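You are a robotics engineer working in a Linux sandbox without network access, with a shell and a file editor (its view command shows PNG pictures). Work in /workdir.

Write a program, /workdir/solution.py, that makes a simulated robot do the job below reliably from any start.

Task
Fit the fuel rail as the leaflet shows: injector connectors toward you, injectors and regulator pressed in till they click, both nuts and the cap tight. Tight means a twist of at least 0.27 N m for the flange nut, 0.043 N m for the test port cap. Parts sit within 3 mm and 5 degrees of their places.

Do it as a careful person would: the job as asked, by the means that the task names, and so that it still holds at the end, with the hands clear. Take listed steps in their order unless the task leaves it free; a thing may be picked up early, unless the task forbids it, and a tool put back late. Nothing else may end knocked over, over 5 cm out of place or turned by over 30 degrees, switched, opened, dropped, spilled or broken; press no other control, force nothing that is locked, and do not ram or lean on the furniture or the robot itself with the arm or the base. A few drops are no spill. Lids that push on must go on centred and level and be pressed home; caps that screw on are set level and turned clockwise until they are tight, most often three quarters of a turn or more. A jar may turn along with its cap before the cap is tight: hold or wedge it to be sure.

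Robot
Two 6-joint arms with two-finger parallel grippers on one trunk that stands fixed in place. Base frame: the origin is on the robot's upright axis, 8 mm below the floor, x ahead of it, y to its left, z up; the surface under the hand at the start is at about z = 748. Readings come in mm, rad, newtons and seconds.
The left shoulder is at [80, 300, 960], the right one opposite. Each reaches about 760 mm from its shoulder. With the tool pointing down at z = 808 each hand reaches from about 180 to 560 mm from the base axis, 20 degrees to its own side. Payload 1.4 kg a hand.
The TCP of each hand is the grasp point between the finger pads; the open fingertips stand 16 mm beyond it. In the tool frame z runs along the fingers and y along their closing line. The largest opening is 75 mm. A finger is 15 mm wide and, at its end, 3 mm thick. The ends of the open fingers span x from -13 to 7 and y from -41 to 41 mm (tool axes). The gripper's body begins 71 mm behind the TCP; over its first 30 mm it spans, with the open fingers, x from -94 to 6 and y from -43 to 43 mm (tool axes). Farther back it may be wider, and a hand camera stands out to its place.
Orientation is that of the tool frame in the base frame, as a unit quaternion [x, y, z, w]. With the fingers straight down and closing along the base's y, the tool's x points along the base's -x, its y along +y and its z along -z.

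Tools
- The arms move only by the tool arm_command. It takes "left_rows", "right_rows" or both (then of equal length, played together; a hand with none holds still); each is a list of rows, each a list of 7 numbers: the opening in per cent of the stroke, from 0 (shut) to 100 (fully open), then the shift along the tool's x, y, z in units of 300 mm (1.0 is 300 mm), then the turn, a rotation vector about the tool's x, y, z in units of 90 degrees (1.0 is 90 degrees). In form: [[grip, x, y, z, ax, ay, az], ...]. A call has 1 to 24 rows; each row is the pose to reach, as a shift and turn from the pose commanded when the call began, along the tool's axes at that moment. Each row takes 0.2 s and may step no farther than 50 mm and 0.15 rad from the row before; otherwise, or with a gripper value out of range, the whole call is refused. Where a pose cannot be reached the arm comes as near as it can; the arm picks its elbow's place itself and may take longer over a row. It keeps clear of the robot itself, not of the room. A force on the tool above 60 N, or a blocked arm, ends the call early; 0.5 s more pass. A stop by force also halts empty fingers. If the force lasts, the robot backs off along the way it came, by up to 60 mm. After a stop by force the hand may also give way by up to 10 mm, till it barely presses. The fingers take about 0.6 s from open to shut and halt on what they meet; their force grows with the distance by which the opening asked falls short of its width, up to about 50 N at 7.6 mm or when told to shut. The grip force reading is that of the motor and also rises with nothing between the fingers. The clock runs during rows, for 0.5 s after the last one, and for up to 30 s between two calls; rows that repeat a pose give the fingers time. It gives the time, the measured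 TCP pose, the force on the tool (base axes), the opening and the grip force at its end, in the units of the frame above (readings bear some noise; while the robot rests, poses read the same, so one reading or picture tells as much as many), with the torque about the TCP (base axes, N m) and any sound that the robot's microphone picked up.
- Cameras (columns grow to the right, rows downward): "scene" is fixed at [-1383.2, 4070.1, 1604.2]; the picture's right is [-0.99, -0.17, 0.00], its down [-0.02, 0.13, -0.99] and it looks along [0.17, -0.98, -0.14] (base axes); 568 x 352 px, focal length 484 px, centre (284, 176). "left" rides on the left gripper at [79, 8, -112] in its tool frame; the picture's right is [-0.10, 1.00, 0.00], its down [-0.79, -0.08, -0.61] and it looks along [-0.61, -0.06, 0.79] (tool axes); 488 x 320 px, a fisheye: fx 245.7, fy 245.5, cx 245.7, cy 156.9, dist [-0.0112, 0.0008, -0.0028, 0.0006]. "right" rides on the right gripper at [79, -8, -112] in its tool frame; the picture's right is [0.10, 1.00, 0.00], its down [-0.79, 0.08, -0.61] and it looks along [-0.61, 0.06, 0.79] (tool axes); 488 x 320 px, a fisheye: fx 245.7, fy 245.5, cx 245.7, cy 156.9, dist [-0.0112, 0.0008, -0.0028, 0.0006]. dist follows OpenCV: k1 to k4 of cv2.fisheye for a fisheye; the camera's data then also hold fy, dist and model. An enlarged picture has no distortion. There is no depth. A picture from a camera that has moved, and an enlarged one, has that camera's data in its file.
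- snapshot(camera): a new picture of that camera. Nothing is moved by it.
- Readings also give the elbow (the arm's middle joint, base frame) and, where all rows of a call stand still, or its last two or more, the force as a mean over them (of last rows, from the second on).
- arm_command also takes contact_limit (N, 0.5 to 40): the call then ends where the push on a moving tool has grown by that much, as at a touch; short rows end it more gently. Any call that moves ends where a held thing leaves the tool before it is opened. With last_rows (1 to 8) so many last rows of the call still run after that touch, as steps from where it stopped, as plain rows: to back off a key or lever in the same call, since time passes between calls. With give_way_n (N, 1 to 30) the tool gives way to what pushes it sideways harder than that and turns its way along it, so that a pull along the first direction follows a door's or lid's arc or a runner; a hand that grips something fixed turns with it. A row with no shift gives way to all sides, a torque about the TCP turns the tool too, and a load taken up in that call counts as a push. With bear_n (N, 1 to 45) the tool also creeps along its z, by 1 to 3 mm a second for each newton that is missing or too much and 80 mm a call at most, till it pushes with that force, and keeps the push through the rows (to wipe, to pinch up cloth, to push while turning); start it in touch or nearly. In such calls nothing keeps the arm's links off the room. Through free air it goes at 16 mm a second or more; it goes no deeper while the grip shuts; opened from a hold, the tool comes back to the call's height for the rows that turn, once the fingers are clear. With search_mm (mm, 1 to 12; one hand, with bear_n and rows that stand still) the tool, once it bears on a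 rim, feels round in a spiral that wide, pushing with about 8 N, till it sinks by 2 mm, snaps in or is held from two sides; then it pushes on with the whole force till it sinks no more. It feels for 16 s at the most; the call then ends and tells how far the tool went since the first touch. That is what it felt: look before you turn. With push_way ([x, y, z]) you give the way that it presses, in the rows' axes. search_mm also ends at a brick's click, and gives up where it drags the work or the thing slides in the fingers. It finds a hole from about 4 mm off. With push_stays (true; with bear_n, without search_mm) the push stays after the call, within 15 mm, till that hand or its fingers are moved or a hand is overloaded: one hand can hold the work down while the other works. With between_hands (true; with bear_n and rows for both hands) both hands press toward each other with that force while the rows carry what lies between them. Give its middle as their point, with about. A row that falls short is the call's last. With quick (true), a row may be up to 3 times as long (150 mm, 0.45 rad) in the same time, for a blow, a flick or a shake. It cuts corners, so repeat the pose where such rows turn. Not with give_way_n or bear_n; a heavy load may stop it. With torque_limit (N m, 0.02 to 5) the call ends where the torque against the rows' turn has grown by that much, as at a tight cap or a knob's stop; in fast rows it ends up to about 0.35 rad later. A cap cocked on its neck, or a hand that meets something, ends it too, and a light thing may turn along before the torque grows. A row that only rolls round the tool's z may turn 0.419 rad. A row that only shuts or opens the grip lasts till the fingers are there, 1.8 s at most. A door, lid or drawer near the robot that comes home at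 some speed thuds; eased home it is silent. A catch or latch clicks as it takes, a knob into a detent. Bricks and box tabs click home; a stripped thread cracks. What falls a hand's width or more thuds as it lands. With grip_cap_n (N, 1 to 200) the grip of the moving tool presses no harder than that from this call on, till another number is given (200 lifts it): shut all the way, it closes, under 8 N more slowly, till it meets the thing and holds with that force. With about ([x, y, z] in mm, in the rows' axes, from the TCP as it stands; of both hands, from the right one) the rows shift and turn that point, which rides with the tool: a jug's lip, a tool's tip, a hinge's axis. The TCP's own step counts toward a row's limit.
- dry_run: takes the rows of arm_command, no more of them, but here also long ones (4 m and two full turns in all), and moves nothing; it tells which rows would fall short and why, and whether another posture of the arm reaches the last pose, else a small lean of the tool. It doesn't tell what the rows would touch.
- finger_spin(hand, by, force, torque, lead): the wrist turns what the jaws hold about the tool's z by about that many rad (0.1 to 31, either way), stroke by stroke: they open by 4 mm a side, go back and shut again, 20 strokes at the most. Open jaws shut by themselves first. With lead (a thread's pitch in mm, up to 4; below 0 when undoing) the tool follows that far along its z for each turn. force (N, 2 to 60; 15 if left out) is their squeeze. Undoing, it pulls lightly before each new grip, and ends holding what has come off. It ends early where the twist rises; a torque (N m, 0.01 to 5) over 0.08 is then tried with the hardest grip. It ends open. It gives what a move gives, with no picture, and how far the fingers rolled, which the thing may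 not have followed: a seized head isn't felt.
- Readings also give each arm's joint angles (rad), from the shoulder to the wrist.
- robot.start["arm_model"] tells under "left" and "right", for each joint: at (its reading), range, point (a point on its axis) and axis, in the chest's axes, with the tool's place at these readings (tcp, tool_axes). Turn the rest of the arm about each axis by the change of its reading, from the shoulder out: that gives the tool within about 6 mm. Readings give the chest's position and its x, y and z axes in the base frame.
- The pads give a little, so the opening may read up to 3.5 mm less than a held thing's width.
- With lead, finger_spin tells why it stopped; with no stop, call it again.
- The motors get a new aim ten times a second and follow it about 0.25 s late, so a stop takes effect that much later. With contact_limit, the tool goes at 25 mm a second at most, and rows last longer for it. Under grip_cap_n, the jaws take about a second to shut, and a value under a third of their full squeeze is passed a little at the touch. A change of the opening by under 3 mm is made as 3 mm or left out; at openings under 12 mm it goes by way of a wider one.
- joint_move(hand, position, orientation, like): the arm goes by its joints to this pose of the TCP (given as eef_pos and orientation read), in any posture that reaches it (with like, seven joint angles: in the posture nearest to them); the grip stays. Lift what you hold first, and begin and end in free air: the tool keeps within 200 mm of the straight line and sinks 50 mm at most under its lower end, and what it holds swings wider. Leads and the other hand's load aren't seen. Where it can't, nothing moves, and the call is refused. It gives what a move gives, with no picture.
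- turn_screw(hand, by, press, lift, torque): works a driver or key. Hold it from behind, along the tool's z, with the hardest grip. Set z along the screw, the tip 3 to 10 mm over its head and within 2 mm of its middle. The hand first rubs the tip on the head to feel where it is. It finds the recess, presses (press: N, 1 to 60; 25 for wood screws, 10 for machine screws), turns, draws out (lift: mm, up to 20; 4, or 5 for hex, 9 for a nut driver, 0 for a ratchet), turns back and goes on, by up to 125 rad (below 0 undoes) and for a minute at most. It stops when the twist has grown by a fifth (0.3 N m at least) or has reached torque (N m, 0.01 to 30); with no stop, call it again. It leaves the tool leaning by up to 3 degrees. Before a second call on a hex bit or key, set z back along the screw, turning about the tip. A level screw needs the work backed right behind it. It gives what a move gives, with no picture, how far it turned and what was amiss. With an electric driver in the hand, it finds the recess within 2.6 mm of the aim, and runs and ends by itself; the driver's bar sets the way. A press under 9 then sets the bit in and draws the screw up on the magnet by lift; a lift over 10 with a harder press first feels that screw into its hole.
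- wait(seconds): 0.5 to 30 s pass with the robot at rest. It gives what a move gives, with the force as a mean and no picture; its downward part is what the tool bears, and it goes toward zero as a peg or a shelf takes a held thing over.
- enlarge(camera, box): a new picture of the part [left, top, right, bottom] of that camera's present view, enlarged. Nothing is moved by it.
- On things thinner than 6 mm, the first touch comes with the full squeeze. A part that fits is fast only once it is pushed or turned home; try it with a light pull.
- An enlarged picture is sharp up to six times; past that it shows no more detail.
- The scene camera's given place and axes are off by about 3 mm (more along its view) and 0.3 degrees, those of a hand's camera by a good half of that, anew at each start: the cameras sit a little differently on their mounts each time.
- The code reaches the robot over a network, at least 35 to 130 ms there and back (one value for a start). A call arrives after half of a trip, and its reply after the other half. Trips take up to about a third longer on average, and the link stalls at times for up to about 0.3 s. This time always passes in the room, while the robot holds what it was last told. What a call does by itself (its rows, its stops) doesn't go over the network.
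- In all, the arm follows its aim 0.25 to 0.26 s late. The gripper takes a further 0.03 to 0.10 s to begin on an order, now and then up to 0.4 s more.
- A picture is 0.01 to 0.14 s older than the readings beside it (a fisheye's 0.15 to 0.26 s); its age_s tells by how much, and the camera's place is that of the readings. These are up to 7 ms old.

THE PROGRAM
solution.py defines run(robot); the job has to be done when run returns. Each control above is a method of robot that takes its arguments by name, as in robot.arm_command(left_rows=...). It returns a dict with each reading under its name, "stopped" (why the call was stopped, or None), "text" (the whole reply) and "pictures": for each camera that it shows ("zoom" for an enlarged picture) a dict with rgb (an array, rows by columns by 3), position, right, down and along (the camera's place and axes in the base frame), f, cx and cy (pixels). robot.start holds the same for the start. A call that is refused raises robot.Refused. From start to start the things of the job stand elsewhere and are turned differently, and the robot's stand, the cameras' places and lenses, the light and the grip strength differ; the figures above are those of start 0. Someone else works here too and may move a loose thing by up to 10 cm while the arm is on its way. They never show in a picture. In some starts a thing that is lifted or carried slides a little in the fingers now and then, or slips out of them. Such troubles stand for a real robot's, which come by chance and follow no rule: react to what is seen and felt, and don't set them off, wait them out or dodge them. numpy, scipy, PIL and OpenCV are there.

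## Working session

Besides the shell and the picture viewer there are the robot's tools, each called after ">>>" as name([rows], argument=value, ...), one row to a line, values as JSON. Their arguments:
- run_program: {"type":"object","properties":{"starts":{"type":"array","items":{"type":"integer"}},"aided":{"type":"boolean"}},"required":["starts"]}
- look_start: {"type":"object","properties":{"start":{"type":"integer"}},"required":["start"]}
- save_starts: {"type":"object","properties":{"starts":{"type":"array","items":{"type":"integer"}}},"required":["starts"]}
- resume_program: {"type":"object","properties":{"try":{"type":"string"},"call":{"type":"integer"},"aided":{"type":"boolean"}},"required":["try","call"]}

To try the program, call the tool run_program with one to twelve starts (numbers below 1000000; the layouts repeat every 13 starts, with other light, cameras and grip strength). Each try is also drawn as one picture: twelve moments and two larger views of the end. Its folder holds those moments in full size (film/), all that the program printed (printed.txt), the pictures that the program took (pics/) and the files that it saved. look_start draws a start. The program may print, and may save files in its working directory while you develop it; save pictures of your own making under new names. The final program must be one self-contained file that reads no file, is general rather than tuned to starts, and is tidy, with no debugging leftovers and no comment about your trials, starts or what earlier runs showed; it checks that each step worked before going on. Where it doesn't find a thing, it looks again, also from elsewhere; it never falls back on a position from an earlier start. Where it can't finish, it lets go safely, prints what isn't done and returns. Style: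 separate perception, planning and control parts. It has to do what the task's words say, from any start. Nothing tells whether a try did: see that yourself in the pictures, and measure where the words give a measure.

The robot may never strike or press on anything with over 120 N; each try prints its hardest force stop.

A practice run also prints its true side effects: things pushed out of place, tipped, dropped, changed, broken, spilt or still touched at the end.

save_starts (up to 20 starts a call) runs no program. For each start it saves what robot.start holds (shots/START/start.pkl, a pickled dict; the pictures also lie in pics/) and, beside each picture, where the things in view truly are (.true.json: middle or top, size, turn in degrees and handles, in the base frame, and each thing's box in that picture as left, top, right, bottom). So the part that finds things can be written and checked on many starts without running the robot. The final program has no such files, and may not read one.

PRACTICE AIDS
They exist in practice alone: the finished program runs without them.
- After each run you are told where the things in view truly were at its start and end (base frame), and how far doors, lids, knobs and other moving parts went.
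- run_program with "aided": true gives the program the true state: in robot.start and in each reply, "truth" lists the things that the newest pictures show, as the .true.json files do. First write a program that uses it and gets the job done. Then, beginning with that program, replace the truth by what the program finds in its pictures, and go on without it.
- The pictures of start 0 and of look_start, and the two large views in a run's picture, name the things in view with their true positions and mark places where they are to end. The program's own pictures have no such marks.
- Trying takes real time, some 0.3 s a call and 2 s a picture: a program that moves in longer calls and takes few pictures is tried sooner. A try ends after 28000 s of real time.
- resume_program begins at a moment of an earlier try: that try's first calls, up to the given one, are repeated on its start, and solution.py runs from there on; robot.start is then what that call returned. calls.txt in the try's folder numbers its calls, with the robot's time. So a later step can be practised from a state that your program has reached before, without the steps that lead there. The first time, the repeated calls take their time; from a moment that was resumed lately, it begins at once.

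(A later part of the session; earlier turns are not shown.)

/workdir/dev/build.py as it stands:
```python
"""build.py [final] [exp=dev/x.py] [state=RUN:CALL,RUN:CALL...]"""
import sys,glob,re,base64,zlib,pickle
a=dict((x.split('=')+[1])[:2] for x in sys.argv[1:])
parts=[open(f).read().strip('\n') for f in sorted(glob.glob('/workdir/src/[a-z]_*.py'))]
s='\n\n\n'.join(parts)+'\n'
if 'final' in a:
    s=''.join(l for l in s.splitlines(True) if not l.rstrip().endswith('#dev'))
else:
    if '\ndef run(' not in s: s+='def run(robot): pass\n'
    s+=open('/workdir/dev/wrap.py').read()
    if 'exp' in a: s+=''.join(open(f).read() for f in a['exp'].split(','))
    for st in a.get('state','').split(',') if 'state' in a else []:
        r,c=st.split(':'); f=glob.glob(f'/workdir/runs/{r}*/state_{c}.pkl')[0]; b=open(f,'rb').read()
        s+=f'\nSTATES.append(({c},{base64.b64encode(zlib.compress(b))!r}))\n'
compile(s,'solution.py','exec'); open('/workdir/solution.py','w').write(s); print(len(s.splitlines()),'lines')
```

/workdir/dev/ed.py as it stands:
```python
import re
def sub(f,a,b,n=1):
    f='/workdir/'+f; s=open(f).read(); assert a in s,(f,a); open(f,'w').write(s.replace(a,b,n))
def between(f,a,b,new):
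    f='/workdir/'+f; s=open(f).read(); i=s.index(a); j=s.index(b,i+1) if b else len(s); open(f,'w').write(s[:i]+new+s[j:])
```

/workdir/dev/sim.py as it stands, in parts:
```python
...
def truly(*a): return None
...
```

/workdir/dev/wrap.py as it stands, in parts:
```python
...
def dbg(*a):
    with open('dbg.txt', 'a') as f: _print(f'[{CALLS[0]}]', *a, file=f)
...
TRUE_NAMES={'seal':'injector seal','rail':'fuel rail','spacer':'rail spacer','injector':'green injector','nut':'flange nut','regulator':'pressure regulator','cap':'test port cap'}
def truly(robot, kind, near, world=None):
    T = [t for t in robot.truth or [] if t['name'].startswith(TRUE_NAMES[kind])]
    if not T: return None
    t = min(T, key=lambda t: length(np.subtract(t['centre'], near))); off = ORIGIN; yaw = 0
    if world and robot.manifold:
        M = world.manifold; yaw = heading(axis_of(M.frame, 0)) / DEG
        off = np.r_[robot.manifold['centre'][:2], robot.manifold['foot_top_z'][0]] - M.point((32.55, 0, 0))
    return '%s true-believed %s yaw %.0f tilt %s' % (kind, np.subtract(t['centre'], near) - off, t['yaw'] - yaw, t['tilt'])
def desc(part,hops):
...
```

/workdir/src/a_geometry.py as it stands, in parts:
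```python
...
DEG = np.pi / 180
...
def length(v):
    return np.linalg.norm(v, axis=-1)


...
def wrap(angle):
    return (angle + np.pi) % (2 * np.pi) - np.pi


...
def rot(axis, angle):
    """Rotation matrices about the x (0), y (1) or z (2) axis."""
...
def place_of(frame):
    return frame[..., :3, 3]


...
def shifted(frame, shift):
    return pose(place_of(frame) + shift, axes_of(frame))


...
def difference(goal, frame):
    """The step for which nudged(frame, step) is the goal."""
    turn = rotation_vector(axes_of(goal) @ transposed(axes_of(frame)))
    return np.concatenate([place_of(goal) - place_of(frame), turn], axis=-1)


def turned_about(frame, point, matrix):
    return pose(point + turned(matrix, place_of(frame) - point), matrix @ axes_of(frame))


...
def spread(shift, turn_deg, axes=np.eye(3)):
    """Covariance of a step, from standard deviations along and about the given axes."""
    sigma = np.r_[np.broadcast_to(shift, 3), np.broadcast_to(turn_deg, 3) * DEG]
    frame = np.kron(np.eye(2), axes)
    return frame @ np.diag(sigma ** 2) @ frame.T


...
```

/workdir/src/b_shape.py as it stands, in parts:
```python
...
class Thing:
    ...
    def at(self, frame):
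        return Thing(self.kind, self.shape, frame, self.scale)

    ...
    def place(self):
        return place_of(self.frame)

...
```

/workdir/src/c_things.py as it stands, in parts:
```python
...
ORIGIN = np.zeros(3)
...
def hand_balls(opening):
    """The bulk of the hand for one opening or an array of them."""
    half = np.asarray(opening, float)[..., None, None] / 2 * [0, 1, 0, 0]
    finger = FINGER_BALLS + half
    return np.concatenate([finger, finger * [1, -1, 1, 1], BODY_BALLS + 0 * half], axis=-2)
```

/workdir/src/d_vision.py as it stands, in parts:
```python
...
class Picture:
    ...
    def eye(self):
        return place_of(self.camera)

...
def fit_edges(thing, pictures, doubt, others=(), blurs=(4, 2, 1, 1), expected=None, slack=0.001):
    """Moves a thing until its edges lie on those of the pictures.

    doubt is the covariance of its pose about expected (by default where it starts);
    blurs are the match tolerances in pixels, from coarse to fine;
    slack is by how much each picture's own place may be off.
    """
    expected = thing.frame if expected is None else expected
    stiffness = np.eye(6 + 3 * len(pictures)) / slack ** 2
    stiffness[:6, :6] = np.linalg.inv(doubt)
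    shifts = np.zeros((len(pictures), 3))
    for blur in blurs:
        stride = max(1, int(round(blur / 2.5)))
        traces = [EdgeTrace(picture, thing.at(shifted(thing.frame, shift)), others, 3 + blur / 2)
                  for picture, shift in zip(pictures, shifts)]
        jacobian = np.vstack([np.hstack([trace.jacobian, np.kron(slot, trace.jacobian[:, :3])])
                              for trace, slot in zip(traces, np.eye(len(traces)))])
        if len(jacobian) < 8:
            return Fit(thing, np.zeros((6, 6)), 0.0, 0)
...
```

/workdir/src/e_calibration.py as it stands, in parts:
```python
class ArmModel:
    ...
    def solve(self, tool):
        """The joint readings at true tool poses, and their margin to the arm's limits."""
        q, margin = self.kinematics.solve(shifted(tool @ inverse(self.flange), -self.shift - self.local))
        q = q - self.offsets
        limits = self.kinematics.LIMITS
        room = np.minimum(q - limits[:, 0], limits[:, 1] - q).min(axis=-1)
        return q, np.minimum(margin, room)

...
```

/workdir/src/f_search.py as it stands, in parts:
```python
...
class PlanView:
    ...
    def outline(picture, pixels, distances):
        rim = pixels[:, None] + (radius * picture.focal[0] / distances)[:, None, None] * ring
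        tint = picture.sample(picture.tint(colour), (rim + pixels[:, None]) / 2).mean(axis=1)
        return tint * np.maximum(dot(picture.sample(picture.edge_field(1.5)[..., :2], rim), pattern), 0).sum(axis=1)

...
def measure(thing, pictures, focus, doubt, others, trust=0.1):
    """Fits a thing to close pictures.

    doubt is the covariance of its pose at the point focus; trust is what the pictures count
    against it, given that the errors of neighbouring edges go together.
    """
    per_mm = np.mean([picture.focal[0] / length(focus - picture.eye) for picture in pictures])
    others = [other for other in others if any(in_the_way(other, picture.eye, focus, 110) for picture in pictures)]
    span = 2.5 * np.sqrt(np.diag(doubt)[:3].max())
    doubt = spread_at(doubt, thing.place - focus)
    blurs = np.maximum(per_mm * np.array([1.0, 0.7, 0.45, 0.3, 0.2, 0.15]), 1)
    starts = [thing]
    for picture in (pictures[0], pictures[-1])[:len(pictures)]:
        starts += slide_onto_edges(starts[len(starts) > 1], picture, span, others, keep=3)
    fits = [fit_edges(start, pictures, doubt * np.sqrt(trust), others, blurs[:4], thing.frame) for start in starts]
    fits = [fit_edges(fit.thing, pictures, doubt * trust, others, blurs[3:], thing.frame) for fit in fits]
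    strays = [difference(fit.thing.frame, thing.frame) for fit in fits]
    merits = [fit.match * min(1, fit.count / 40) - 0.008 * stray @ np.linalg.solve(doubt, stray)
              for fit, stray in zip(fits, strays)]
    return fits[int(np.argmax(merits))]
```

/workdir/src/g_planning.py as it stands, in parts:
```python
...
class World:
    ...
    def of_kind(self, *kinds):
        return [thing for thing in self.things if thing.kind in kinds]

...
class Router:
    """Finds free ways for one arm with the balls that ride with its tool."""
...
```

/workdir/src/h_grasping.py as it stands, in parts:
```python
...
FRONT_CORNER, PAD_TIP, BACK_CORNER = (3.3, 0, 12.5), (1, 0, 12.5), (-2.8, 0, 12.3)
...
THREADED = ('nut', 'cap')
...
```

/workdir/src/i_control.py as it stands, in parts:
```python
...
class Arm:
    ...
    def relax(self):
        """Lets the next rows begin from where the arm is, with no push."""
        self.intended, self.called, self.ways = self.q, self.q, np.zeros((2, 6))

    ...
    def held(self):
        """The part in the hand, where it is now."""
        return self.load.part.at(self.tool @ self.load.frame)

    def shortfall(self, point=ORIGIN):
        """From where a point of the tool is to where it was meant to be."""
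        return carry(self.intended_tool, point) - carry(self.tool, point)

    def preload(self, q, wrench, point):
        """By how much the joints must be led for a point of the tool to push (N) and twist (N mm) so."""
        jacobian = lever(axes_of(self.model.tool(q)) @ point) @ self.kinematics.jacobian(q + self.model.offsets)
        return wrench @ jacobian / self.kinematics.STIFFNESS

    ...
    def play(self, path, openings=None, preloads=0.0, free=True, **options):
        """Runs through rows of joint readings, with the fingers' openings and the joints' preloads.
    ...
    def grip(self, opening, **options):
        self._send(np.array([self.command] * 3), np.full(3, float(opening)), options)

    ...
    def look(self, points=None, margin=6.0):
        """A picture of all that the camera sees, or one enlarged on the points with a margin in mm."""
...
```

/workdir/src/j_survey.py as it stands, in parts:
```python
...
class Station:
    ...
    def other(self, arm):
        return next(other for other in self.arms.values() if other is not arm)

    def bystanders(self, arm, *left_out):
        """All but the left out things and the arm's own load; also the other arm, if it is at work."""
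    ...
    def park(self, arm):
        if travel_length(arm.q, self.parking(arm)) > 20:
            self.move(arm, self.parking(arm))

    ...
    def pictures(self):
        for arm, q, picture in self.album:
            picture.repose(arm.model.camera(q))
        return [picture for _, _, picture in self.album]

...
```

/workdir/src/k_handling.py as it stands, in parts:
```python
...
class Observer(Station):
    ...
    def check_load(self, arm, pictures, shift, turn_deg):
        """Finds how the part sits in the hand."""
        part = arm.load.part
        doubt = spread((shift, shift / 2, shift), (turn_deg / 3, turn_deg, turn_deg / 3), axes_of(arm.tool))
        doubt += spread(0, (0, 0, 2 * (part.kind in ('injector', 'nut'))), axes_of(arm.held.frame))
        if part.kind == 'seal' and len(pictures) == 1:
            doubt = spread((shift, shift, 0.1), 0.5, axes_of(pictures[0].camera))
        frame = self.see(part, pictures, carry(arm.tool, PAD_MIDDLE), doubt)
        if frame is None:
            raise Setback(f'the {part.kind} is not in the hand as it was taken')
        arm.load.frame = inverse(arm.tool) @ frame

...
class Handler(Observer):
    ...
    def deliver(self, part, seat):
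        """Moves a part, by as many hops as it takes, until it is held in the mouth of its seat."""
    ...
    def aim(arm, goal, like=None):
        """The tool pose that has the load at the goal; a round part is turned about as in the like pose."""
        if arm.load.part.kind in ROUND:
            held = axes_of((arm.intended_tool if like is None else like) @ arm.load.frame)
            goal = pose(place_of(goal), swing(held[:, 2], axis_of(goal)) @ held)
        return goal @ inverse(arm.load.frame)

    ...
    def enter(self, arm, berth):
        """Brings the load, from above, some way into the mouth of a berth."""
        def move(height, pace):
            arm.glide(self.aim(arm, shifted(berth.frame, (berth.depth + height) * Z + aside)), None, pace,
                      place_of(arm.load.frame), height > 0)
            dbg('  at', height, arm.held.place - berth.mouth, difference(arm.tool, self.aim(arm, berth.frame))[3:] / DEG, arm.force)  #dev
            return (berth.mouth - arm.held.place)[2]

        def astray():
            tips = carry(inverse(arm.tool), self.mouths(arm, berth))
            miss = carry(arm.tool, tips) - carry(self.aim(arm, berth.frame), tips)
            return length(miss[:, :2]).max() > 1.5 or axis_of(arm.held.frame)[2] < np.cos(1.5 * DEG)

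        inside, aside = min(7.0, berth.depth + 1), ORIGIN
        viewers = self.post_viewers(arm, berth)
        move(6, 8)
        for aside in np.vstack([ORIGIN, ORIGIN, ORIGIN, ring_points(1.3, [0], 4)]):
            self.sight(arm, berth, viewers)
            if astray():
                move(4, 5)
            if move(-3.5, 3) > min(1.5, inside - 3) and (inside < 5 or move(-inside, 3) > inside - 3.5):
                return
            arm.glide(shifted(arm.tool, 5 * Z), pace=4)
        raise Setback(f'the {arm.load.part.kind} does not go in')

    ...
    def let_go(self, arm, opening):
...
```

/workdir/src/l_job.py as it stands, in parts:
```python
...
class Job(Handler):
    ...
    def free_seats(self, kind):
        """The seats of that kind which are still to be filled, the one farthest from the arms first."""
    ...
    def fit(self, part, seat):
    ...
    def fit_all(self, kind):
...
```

View /workdir/pics/a.png

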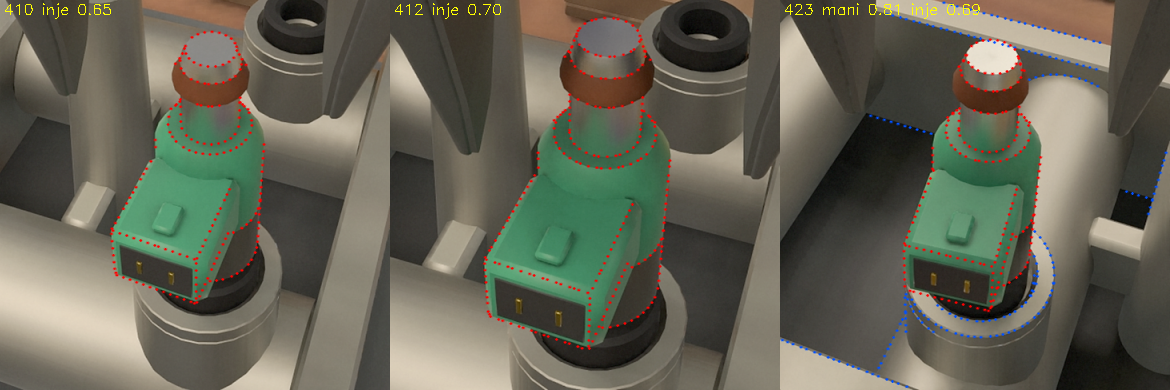

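```bash
cd /workdir && cat > /tmp/e.py <<'EOF'
exec(open('/workdir/dev/ed.py').read())
sub('src/d_vision.py',"    stiffness = np.eye(6 + 3 * len(pictures)) / slack ** 2\n    stiffness[:6, :6] = np.linalg.inv(doubt)\n","    stiffness = block_diag(np.linalg.inv(doubt), np.diag(np.repeat(np.broadcast_to(slack, len(pictures)), 3) ** -2.0))\n")
sub('src/f_search.py','''    fits = [fit_edges(start, pictures, doubt * np.sqrt(trust), others, blurs[:4], thing.frame) for start in starts]
    fits = [fit_edges(fit.thing, pictures, doubt * trust, others, blurs[3:], thing.frame) for fit in fits]
''','''    slack = [0.001 if length(picture.eye - pictures[0].eye) < 5 else 0.15 for picture in pictures]
    fits = [fit_edges(start, pictures, doubt * np.sqrt(trust), others, blurs[:4], thing.frame, slack) for start in starts]
    fits = [fit_edges(fit.thing, pictures, doubt * trust, others, blurs[3:], thing.frame, slack) for fit in fits]
''')
sub('src/k_handling.py',"spread((shift, shift / 2, shift),","spread((shift, 0.25, shift),")
sub('src/k_handling.py',"inside, aside = min(7.0, berth.depth + 1), ORIGIN","inside, aside = 0 if arm.load.part.kind in THREADED else min(7.0, berth.depth + 1), ORIGIN")
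EOF
python3 /tmp/e.py
cat > dev/x10.py <<'EOF'

def experiment(robot, S):
    W = S.world
    for kind in ('nut', 'cap'):
        part = sorted(W.of_kind(kind), key=lambda p: p.place[0])[0]; seat = S.free_seats(kind)[0]
        arm, hop = S.deliver(part, seat)
        arm.look(S.outline(arm.held), 10)
        def tell(w): dbg(w, arm.held.place - place_of(seat.frame), difference(arm.tool, arm.intended_tool)[3:] / DEG, arm.force, arm.torque, arm.width, truly(robot, kind, part.at(seat.frame).middle))
        tell('on')
        centre = seat.mouth; stance = S.aim(arm, seat.frame); height = (arm.held.place - place_of(seat.frame))[2]
        angles = np.arange(0, 121, 7.5) * DEG
        q, margin = arm.model.solve(turned_about(shifted(stance, np.array([0, height])[:, None, None] * Z), centre, rot(2, -angles)))
        gaps = Router(W, arm.model, S.bystanders(arm), hand_balls(hop.put_opening)).gaps(q)
        dbg(margin.min(0), gaps.min(0))
        n = int(np.cumprod((margin.min(0) > .04) & (gaps.min(0) > 0)).sum()); angles = angles[:n]
        S.park(S.other(arm))
        for k in range(14):
            tools = turned_about(shifted(stance, height * Z), centre, rot(2, -angles))
            rows = arm.rows(tools, 40); rows = np.vstack([rows, rows[-1]])
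            arm.play(rows, None, np.array([arm.preload(r, np.r_[-3 * Z, ORIGIN], np.array(PAD_TIP)) for r in rows]), free=False)
            tell('turned %d' % (angles[-1] / DEG))
            height = max(0, (arm.held.place - place_of(seat.frame))[2])
            tools = turned_about(shifted(stance, height * Z), centre, rot(2, -angles[::-1]))
            arm.relax(); rows = arm.rows(tools, 45)
            arm.play(np.vstack([arm.intended] * 2 + [rows, rows[-1]]), hop.put_opening)
            arm.look(S.outline(arm.held), 10)
            tell('  back')
            arm.grip(0)
        S.let_go(arm, hop.put_opening)
EOF
python3 dev/build.py exp=dev/x10.py state=042_start24:517
```

```text
2874 lines
```

>>> resume_program(try="042_start24", call=517, aided=true)

```text
start 24: the program ran to its end; ended at 1501 s after 157 calls; force stops 0; side effects: none; picture: runs/043_start24/film.png
truly, at the start (base frame, mm): injector seal middle [364.0, 364.0, 773.0], turned -89.0 degrees; injector seal middle [422.0, 365.0, 773.0], turned -89.0 degrees; injector seal middle [480.0, 366.0, 773.0], turned -89.0 degrees; injector seal middle [539.0, 368.0, 773.0], turned -89.0 degrees; fuel rail middle [409.0, 11.0, 764.0], turned -73.0 degrees; rail spacer middle [444.0, -248.0, 774.0], turned -92.0 degrees; rail spacer middle [502.0, -251.0, 774.0], turned -92.0 degrees; green injector middle [474.0, 253.0, 752.0], turned 60.0 degrees; green injector middle [636.0, 369.0, 752.0], turned -137.0 degrees; green injector middle [688.0, 225.0, 752.0], turned -144.0 degrees; flange nut middle [441.0, -310.0, 765.0], turned -92.0 degrees; flange nut middle [499.0, -313.0, 765.0], turned -92.0 degrees; pressure regulator middle [596.0, -147.0, 768.0], turned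 142.0 degrees; test port cap middle [562.0, -315.0, 769.0], turned -92.0 degrees; rail parts block middle [530.0, -283.0, 756.0], turned -92.0 degrees; nut driver middle [622.0, -448.0, 813.0], turned -58.0 degrees
truly, at the end (base frame, mm): injector seal middle [533.0, -28.0, 811.0], turned -102.0 degrees; injector seal middle [528.0, 54.0, 811.0], turned -146.0 degrees; injector seal middle [538.0, -110.0, 811.0], turned -117.0 degrees; injector seal middle [522.0, 137.0, 811.0], turned -146.0 degrees; fuel rail middle [549.0, 26.0, 879.0], turned -86.0 degrees; rail spacer middle [577.0, -67.0, 858.0], turned -71.0 degrees; rail spacer middle [566.0, 99.0, 858.0], turned -70.0 degrees; green injector middle [525.0, -28.0, 835.0], turned -86.0 degrees; green injector middle [530.0, -111.0, 835.0], turned -86.0 degrees; green injector middle [519.0, 54.0, 835.0], turned -84.0 degrees; green injector middle [514.0, 136.0, 835.0], turned -84.0 degrees; flange nut middle [576.0, -66.0, 881.0], turned -145.0 degrees; flange nut middle [499.0, -313.0, 765.0], turned -92.0 degrees; pressure regulator middle [596.0, -147.0, 768.0], turned 142.0 degrees; test port cap middle [520.0, 159.0, 901.0], turned 79.0 degrees; injector block middle [452.0, 332.0, 755.0], turned -89.0 degrees
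```

```bash
cd /workdir; grep -v -E "see  manifold" runs/043_start24/dbg.txt | sed -E 's/true-believed//; s/ +/ /g' | awk '/back/{print $1,"back",$(NF-7),$(NF-6),$(NF-5),$(NF-4),$(NF-3),$(NF-2),$(NF-1),$NF; next}{print}' | cut -c1-170
```

```text
[517] plan nut 1.73 R(44/0>45/0)
[521] see nut m 0.85 n 124 [ 0.14 -0.67 -3.47] [-0.01 0. 0.36]
[523] see nut m 0.84 n 212 [ 0.3 -0.1 0.18] [-0.01 0.02 0.23]
[524] at grip [ 0. 0.09 -0.57] [-2.4 1.4 3.1]
[525] gripped 11.8 12.6 [-0.86 0.26 -0.6 ] [ 1.3 0.09 -0.62]
[527] see held nut m 0.83 n 165 [ 1.12 -0.04 0.25] [-0.2 0.28 -0.07]
[533] at 6 [0.23 0.14 6.6 ] [-0.06 -0.01 -0.13] [-9.3 -1.7 -1.3]
[535] see held nut m 0.72 n 236 [-0.13 -0.63 0.19] [-0.7 0.15 -0.19]
[535] sight [-0.01 -0.66 6.95] nut [-0.2 -1.48 1.38] yaw -12 tilt 1
[536] at -3.5 [ 0.87 0.11 -3.5 ] [ 0.03 -0.06 0.02] [ 8.2 2. -0.1]
[537] on [0.87 0.11 8.43] [ 0.03 -0.06 0.02] [ 8.2 2. -0.1] [-0.06 0.09 -0.04] 11.8 nut [ 0.8 -1.09 8.26] yaw -12 tilt 0
[537] [0.34 0.51 0.66 0.78 0.88 0.95 1. 1.01 1.01 0.97 0.91 0.83 0.72 0.58 0.42 0.24 0.04] [3.48 3.48 3.48 3.48 3.48 3.57 3.54 3.87 4.25 4.56 4.71 4.55 4.24 3.88 3.57 3.5
[539] turned 112 [-0.16 -0.05 6.56] [-0.46 0.72 0.8 ] [-3.6 -4.4 0.7] [-0.08 0.06 0.06] 11.8 nut [ 0.8 -1.09 8.26] yaw -123 tilt 0
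[541] back [ 0.8 -1.09 8.26] yaw -123 tilt 0
[543] turned 112 [ 0.59 -1.36 6.8 ] [-0.8 0.2 0.23] [3.4 3.3 8.1] [-0.02 0.19 0.04] 11.8 nut [ 0.8 -1.09 7.26] yaw 118 tilt 0
[545] back [ 0.8 -1.09 7.26] yaw 118 tilt 0
[547] turned 112 [-0.32 -0.02 6.74] [-0.59 0.49 0.92] [-6. -6. 3.] [-0.15 0.22 0.05] 12.2 nut [ 0.8 -1.09 7.26] yaw 2 tilt 0
[549] back [ 0.8 -1.09 7.26] yaw 3 tilt 0
[551] turned 112 [-1.75 0.55 3.14] [-0.5 1. 1.03] [2. 2.4 2.6] [-0.25 0.13 0.07] 15.8 nut [ 0.8 -1.09 7.26] yaw -110 tilt 0
[553] back [ 0.8 -1.09 7.26] yaw -108 tilt 0
[555] turned 112 [-0.95 0.26 1.29] [-0.48 0.61 1. ] [-5.2 -5.4 0.8] [-0.11 0.16 0.09] 16.0 nut [ 0.8 -1.09 6.26] yaw 141 tilt 0
[557] back [ 0.8 -1.09 6.26] yaw 140 tilt 0
[559] turned 112 [-0.38 -0.3 0.32] [-0.72 0.63 1.17] [-5.3 -5.5 2.9] [-0.13 0.19 0.09] 16.0 nut [ 0.8 -1.09 6.26] yaw 28 tilt 0
[561] back [ 0.8 -1.09 6.26] yaw 29 tilt 0
[563] turned 112 [-1.1 0.3 -1.92] [-0.62 0.6 1.38] [-5.8 -4.5 0.9] [-0.25 0.2 0.09] 16.0 nut [ 0.8 -1.09 6.26] yaw -83 tilt 0
[565] back [ 0.8 -1.09 6.26] yaw -83 tilt 0
[567] turned 112 [-1.05 -0.21 -0.99] [-0.69 0.76 1.44] [-6.6 -5.6 3.8] [-0.13 0.24 0.05] 16.0 nut [ 0.8 -1.09 5.26] yaw 166 tilt 0
[569] back [ 0.8 -1.09 5.26] yaw 165 tilt 0
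[571] turned 112 [-0.3 -0.26 -0.38] [-0.8 0.46 1.28] [-5.9 -5.2 2.4] [-0.25 0.19 0.03] 16.1 nut [ 0.8 -1.09 5.26] yaw 54 tilt 0
[573] back [ 0.8 -1.09 5.26] yaw 54 tilt 0
[575] turned 112 [-0.37 -0.13 -1.63] [-0.63 0.61 1.3 ] [-5.4 -5.6 0.5] [-0.2 0.21 0.09] 16.1 nut [ 0.8 -1.09 4.26] yaw -58 tilt 0
[577] back [ 0.8 -1.09 4.26] yaw -58 tilt 0
[579] turned 112 [ 0.27 -0.66 -0.34] [-0.98 0.47 1.19] [-6. -6.1 1.3] [-0.36 0.16 0.07] 16.0 nut [ 0.8 -1.09 4.26] yaw -170 tilt 0
[581] back [ 0.8 -1.09 4.26] yaw -172 tilt 0
[583] turned 112 [-0.8 -0.03 -2.03] [-0.46 0.61 1.35] [-5. -5. 1.2] [-0.22 0.15 0.07] 16.0 nut [ 0.8 -1.09 4.26] yaw 76 tilt 0
[585] back [ 0.8 -1.09 4.26] yaw 76 tilt 0
[587] turned 112 [ 0.36 -1.04 0.12] [-0.92 0.38 1.16] [-6.4 -5.6 1.7] [-0.23 0.18 0.07] 15.0 nut [ 0.8 -1.09 3.26] yaw -35 tilt 0
[589] back [ 0.8 -1.09 3.26] yaw -34 tilt 0
[591] turned 112 [-1.03 -0.4 -0.75] [-0.81 0.9 1.02] [-5.8 -5.9 2.6] [-0.15 0.1 0.07] 16.0 nut [ 0.8 -1.09 3.26] yaw -145 tilt 0
[593] back [ 0.8 -1.09 3.26] yaw -145 tilt 0
[596] plan cap 1.90 R(49/0>50/0)
[599] see cap m 0.78 n 121 [ 1.09 -1.2 -1.75] [-0.04 -0. 0. ]
[601] see cap m 0.84 n 110 [-0.02 1.28 -0.83] [-0.02 -0.02 -0. ]
[602] at grip [-0.48 -0.12 0.65] [-3.8 0.1 3.7]
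[603] gripped 16.0 13.0 [-0. -0.08 -0.46] [ 0.14 -0.19 1.5 ]
[605] see held cap m 0.90 n 91 [-0.02 -0.04 -0.29] [-0.17 -0.25 0.01]
[608] see rail m 0.84 n 379 [3.17 2.17 0.78] [ 0.21 -0.11 -0.14]
[610] see rail m 0.85 n 553 [ 0.02 -0.24 -0.64] [-0.04 0.07 0.01]
[611] at 6 [-0.63 -0.07 7.77] [ 0.1 -0.13 0.1 ] [-0.5 0.8 2.7]
[612] see rail m 0.74 n 350 [0. 0.08 0.24] [ 0.19 -0.01 -0.17]
[613] see rail m 0.82 n 682 [-0.15 -0.21 -0.3 ] [0.03 0.1 0.05]
[613] see held cap m 0.90 n 116 [ 0.39 0.9 -0.2 ] [-0. 0.04 -0.01]
[613] sight [-0.25 0.74 7.33] cap [ 0.3 -0.75 0.67] yaw -26 tilt 1
[614] at -3.5 [-0.8 0.41 -4.92] [-0.03 0.15 0.07] [-5.1 -5.2 -0.9]
[615] on [-0.8 0.41 3.21] [-0.03 0.15 0.07] [-5.1 -5.2 -0.9] [0.08 0.02 0.04] 12.5 cap [ 0.04 -1.02 3.13] yaw -27 tilt 1
[615] [ 0.24 0.29 0.32 0.31 0.28 0.23 0.14 0.03 -0.11 -0.28 -0.48 -0.7 -0.93 -1.18 -1.42 -1.64 -1.85] [11.86 11.86 11.86 11.86 11.86 11.86 11.86 11.86 7.62 1.32 8.74 16.2
[617] turned 45 [ 0.56 -0.28 1.95] [-0.06 -0.31 0.16] [1.9 3.2 6.3] [-0.11 0.05 0.04] 12.5 cap [ 1.04 -0.02 3.13] yaw -71 tilt 1
[619] back [ 1.04 -0.02 3.13] yaw -71 tilt 0
[621] turned 45 [0.49 0.01 0.38] [-0.7 -0.04 0.43] [-6.1 -8.4 2.1] [-0.07 -0.12 0.1 ] 12.5 cap [ 2.04 -0.02 3.13] yaw -113 tilt 1
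[623] back [ 2.04 -0.02 3.13] yaw -113 tilt 0
[625] turned 45 [-0.58 -0.25 -0.8 ] [-0.36 -0.14 0.35] [-6.9 -8.4 3.3] [0.01 0.05 0.05] 12.5 cap [ 2.04 -0.02 2.13] yaw -158 tilt 1
[627] back [ 2.04 -0.02 2.13] yaw -158 tilt 0
[629] turned 45 [-6.15 -2.09 -9.81] [-0.81 1.69 1.31] [-5.9 -9.4 0. ] [0.08 0.02 0.11] 12.7 cap [ 0.04 -0.02 2.13] yaw 159 tilt 2
[631] back [ 1.04 -0.02 2.13] yaw 159 tilt 0
[633] turned 45 [-2.75 -1.34 -4.9 ] [-0.7 0.59 0.73] [-7. -8.5 1.1] [-0.07 0.01 0.07] 12.7 cap [ 1.04 -0.02 2.13] yaw 116 tilt 1
[635] back [ 1.04 -0.02 2.13] yaw 115 tilt 0
[637] turned 45 [-0.07 -0.11 -1.53] [-0.12 0.09 0.4 ] [-6.5 -7.9 2.1] [ 0.02 -0.05 0.04] 12.5 cap [ 1.04 -0.02 2.13] yaw 71 tilt 0
[639] back [ 1.04 -0.02 2.13] yaw 71 tilt 0
[641] turned 45 [-0.05 -0.06 -1.54] [-0.17 0.05 0.36] [-7. -9.1 2.3] [-0.04 -0.03 0.07] 12.5 cap [ 1.04 -0.02 2.13] yaw 27 tilt 1
[643] back [ 1.04 -0.02 2.13] yaw 27 tilt 0
[645] turned 45 [-1.21 -0.87 -3. ] [-0.28 0.5 0.44] [-6.8 -8.9 0.1] [ 0. -0.1 0.07] 12.5 cap [ 2.04 -0.02 2.13] yaw -16 tilt 0
[647] back [ 1.04 -0.02 2.13] yaw -16 tilt 0
[649] turned 45 [-3.59 -1.52 -5.65] [-0.67 0.92 0.73] [-2.6 -3. 0.9] [ 0.05 -0.03 0.05] 12.5 cap [ 1.04 -0.02 2.13] yaw -61 tilt 1
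[651] back [ 1.04 -0.02 2.13] yaw -61 tilt 0
[653] turned 45 [ 0.23 -1.11 -0.82] [-0.48 -0.19 0.6 ] [-7.9 -8.4 4.8] [-0.04 0.06 0.09] 12.5 cap [ 1.04 -0.02 2.13] yaw -105 tilt 1
[655] back [ 1.04 -0.02 2.13] yaw -106 tilt 0
[657] turned 45 [-2.64 -0.42 -4.87] [-0.51 0.76 0.74] [-7.2 -8.6 1.1] [-0.01 -0.02 0.07] 12.5 cap [ 1.04 -0.02 2.13] yaw -150 tilt 0
[659] back [ 1.04 -0.02 2.13] yaw -150 tilt 0
[661] turned 45 [-0.52 -0.57 -1.31] [-0.54 0.17 0.77] [-7.2 -9. 1.5] [-0.01 -0.1 0.03] 12.5 cap [ 1.04 -0.02 2.13] yaw 165 tilt 0
[663] back [ 1.04 -0.02 2.13] yaw 165 tilt 0
[665] turned 45 [-2.24 -0.81 -3.16] [-0.59 0.43 0.69] [-6.9 -9.4 1.9] [-0.05 -0.03 0.05] 12.5 cap [ 1.04 -0.02 2.13] yaw 123 tilt 0
[667] back [ 1.04 -0.02 2.13] yaw 123 tilt 0
[669] turned 45 [ 0.17 -0.42 -0.26] [-0.19 -0.05 0.39] [-7.4 -9. 2.4] [ 0.07 -0.03 0.03] 12.5 cap [ 2.04 -0.02 1.13] yaw 80 tilt 1
[671] back [ 2.04 -0.02 1.13] yaw 79 tilt 0
[674] wall 415 cpu 6 calls wall 410
```

```bash
cd /workdir && cat > dev/x10.py <<'EOF'

def experiment(robot, S):
    W = S.world
    for kind, pitch in (('nut', 1.25), ('cap', .8)):
        part = sorted(W.of_kind(kind), key=lambda p: p.place[0])[0]; seat = S.free_seats(kind)[0]
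        def tell(w): dbg(w, arm.shortfall(np.array(PAD_TIP)), difference(arm.tool, arm.intended_tool)[3:] / DEG, arm.force, arm.torque[2], arm.width, truly(robot, kind, part.at(seat.frame).middle)[18:])
        def tyaw(): return min([t for t in robot.truth if t['name'].startswith(TRUE_NAMES[kind])], key=lambda t: length(t['centre'] - seat.mouth))['yaw']
        for phase in (0, 1):
            arm, hop = S.deliver(part, seat)
            arm.look(S.outline(arm.held), 10)
            centre = seat.mouth; stance = S.aim(arm, seat.frame); height = (arm.held.place - place_of(seat.frame))[2]
            angles = np.arange(-120, 121, 7.5) * DEG
            q, margin = arm.model.solve(turned_about(shifted(stance, np.array([0, height])[:, None, None] * Z), centre, rot(2, -angles)))
            ok = (margin.min(0) > .06) & (Router(W, arm.model, S.bystanders(arm), hand_balls(hop.put_opening)).gaps(q).min(0) > 1)
            hi = 16 + int(np.cumprod(ok[17:]).sum()); lo = 16 - int(np.cumprod(ok[:16][::-1]).sum()); dbg('span', angles[lo] / DEG, angles[hi] / DEG, height)
            while hi - lo > 16: lo, hi = (lo + 1, hi) if 16 - lo > hi - 16 else (lo, hi - 1)
            S.park(S.other(arm)); first = 16; slips = 0
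            def arc(a, pace): r = arm.rows(turned_about(shifted(stance, height * Z), centre, rot(2, -a)), pace); return np.vstack([r, r[-1]])
            for k in range(40 if phase else 3):
                y0 = tyaw()
                arm.play(arc(angles[first:hi + 1], 45), free=False)
                span = angles[hi] - angles[first]; first = lo
                slip = wrap((tyaw() - y0) * DEG + span) / DEG
                tell('turned %d slip %d' % (span / DEG, slip))
                height = max(0, height - pitch * W.scale * span / 2 / np.pi)
                slips += slip > 25 or (span < .9 and slip > 15)
                if slips > 1 or (k == 2 and not phase): break
                arm.relax(); arm.play(np.vstack([arm.intended] * 2 + [arc(angles[lo:hi + 1][::-1], 48)]), hop.put_opening)
                arm.grip(0, grip_cap_n=8)
                if k < 2: dbg('   shut', arm.width)
            if not phase: S.let_go(arm, hop.put_opening); part.frame = shifted(seat.frame, height * Z)
        arm.relax(); arm.play(np.vstack([arm.intended] * 2 + [arc(angles[lo:hi + 1][::-1], 48)]), hop.put_opening)
        arm.play(arc(np.linspace(angles[lo], angles[lo + 1], 4), 10)); arm.grip(0, grip_cap_n=200); tell('firm')
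        a0 = angles[lo + 1]; last = 0
        for a in (.5, 1, 1.5, 2, 3, 4, 5, 6, 8, 10, 13, 16, 20, 25, 30, 40, 50):
            arm.play(arc(a0 + np.linspace(last, a, 4) * DEG, 8), free=False); last = a; tell('twist %.1f' % a)
        S.let_go(arm, hop.put_opening)
    S.fit_all('regulator')
EOF
python3 dev/build.py exp=dev/x10.py state=042_start24:517
```

```text
2883 lines
```

>>> resume_program(try="042_start24", call=517, aided=true)

```text
start 24: the program ran to its end; ended at 1425 s after 92 calls; force stops 0; side effects: none; picture: runs/044_start24/film.png
truly, at the start (base frame, mm): injector seal middle [364.0, 364.0, 773.0], turned -89.0 degrees; injector seal middle [422.0, 365.0, 773.0], turned -89.0 degrees; injector seal middle [480.0, 366.0, 773.0], turned -89.0 degrees; injector seal middle [539.0, 368.0, 773.0], turned -89.0 degrees; fuel rail middle [409.0, 11.0, 764.0], turned -73.0 degrees; rail spacer middle [444.0, -248.0, 774.0], turned -92.0 degrees; rail spacer middle [502.0, -251.0, 774.0], turned -92.0 degrees; green injector middle [474.0, 253.0, 752.0], turned 60.0 degrees; green injector middle [636.0, 369.0, 752.0], turned -137.0 degrees; green injector middle [688.0, 225.0, 752.0], turned -144.0 degrees; flange nut middle [441.0, -310.0, 765.0], turned -92.0 degrees; flange nut middle [499.0, -313.0, 765.0], turned -92.0 degrees; pressure regulator middle [596.0, -147.0, 768.0], turned 142.0 degrees; test port cap middle [562.0, -315.0, 769.0], turned -92.0 degrees; rail parts block middle [530.0, -283.0, 756.0], turned -92.0 degrees; nut driver middle [622.0, -448.0, 813.0], turned -58.0 degrees
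truly, at the end (base frame, mm): injector seal middle [533.0, -28.0, 811.0], turned -102.0 degrees; injector seal middle [528.0, 54.0, 811.0], turned -146.0 degrees; injector seal middle [538.0, -110.0, 811.0], turned -117.0 degrees; injector seal middle [522.0, 137.0, 811.0], turned -146.0 degrees; fuel rail middle [549.0, 25.0, 879.0], turned -86.0 degrees; rail spacer middle [577.0, -66.0, 858.0], turned -71.0 degrees; rail spacer middle [566.0, 98.0, 858.0], turned -70.0 degrees; green injector middle [525.0, -28.0, 835.0], turned -86.0 degrees; green injector middle [530.0, -111.0, 835.0], turned -86.0 degrees; green injector middle [519.0, 54.0, 835.0], turned -84.0 degrees; green injector middle [514.0, 136.0, 835.0], turned -84.0 degrees; flange nut middle [576.0, -66.0, 878.0], turned -143.0 degrees; pressure regulator middle [596.0, -147.0, 768.0], turned 142.0 degrees; leaflet middle [808.0, -74.0, 870.0], turned -81.0 degrees; rail parts block middle [530.0, -283.0, 756.0], turned -92.0 degrees; injector block middle [452.0, 332.0, 755.0], turned -89.0 degrees
CRASH <run_path>.Setback: the right arm was stopped: stopped in row 12 (right hand): the held thing left the tool; the commanded pose is now the measured on
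```

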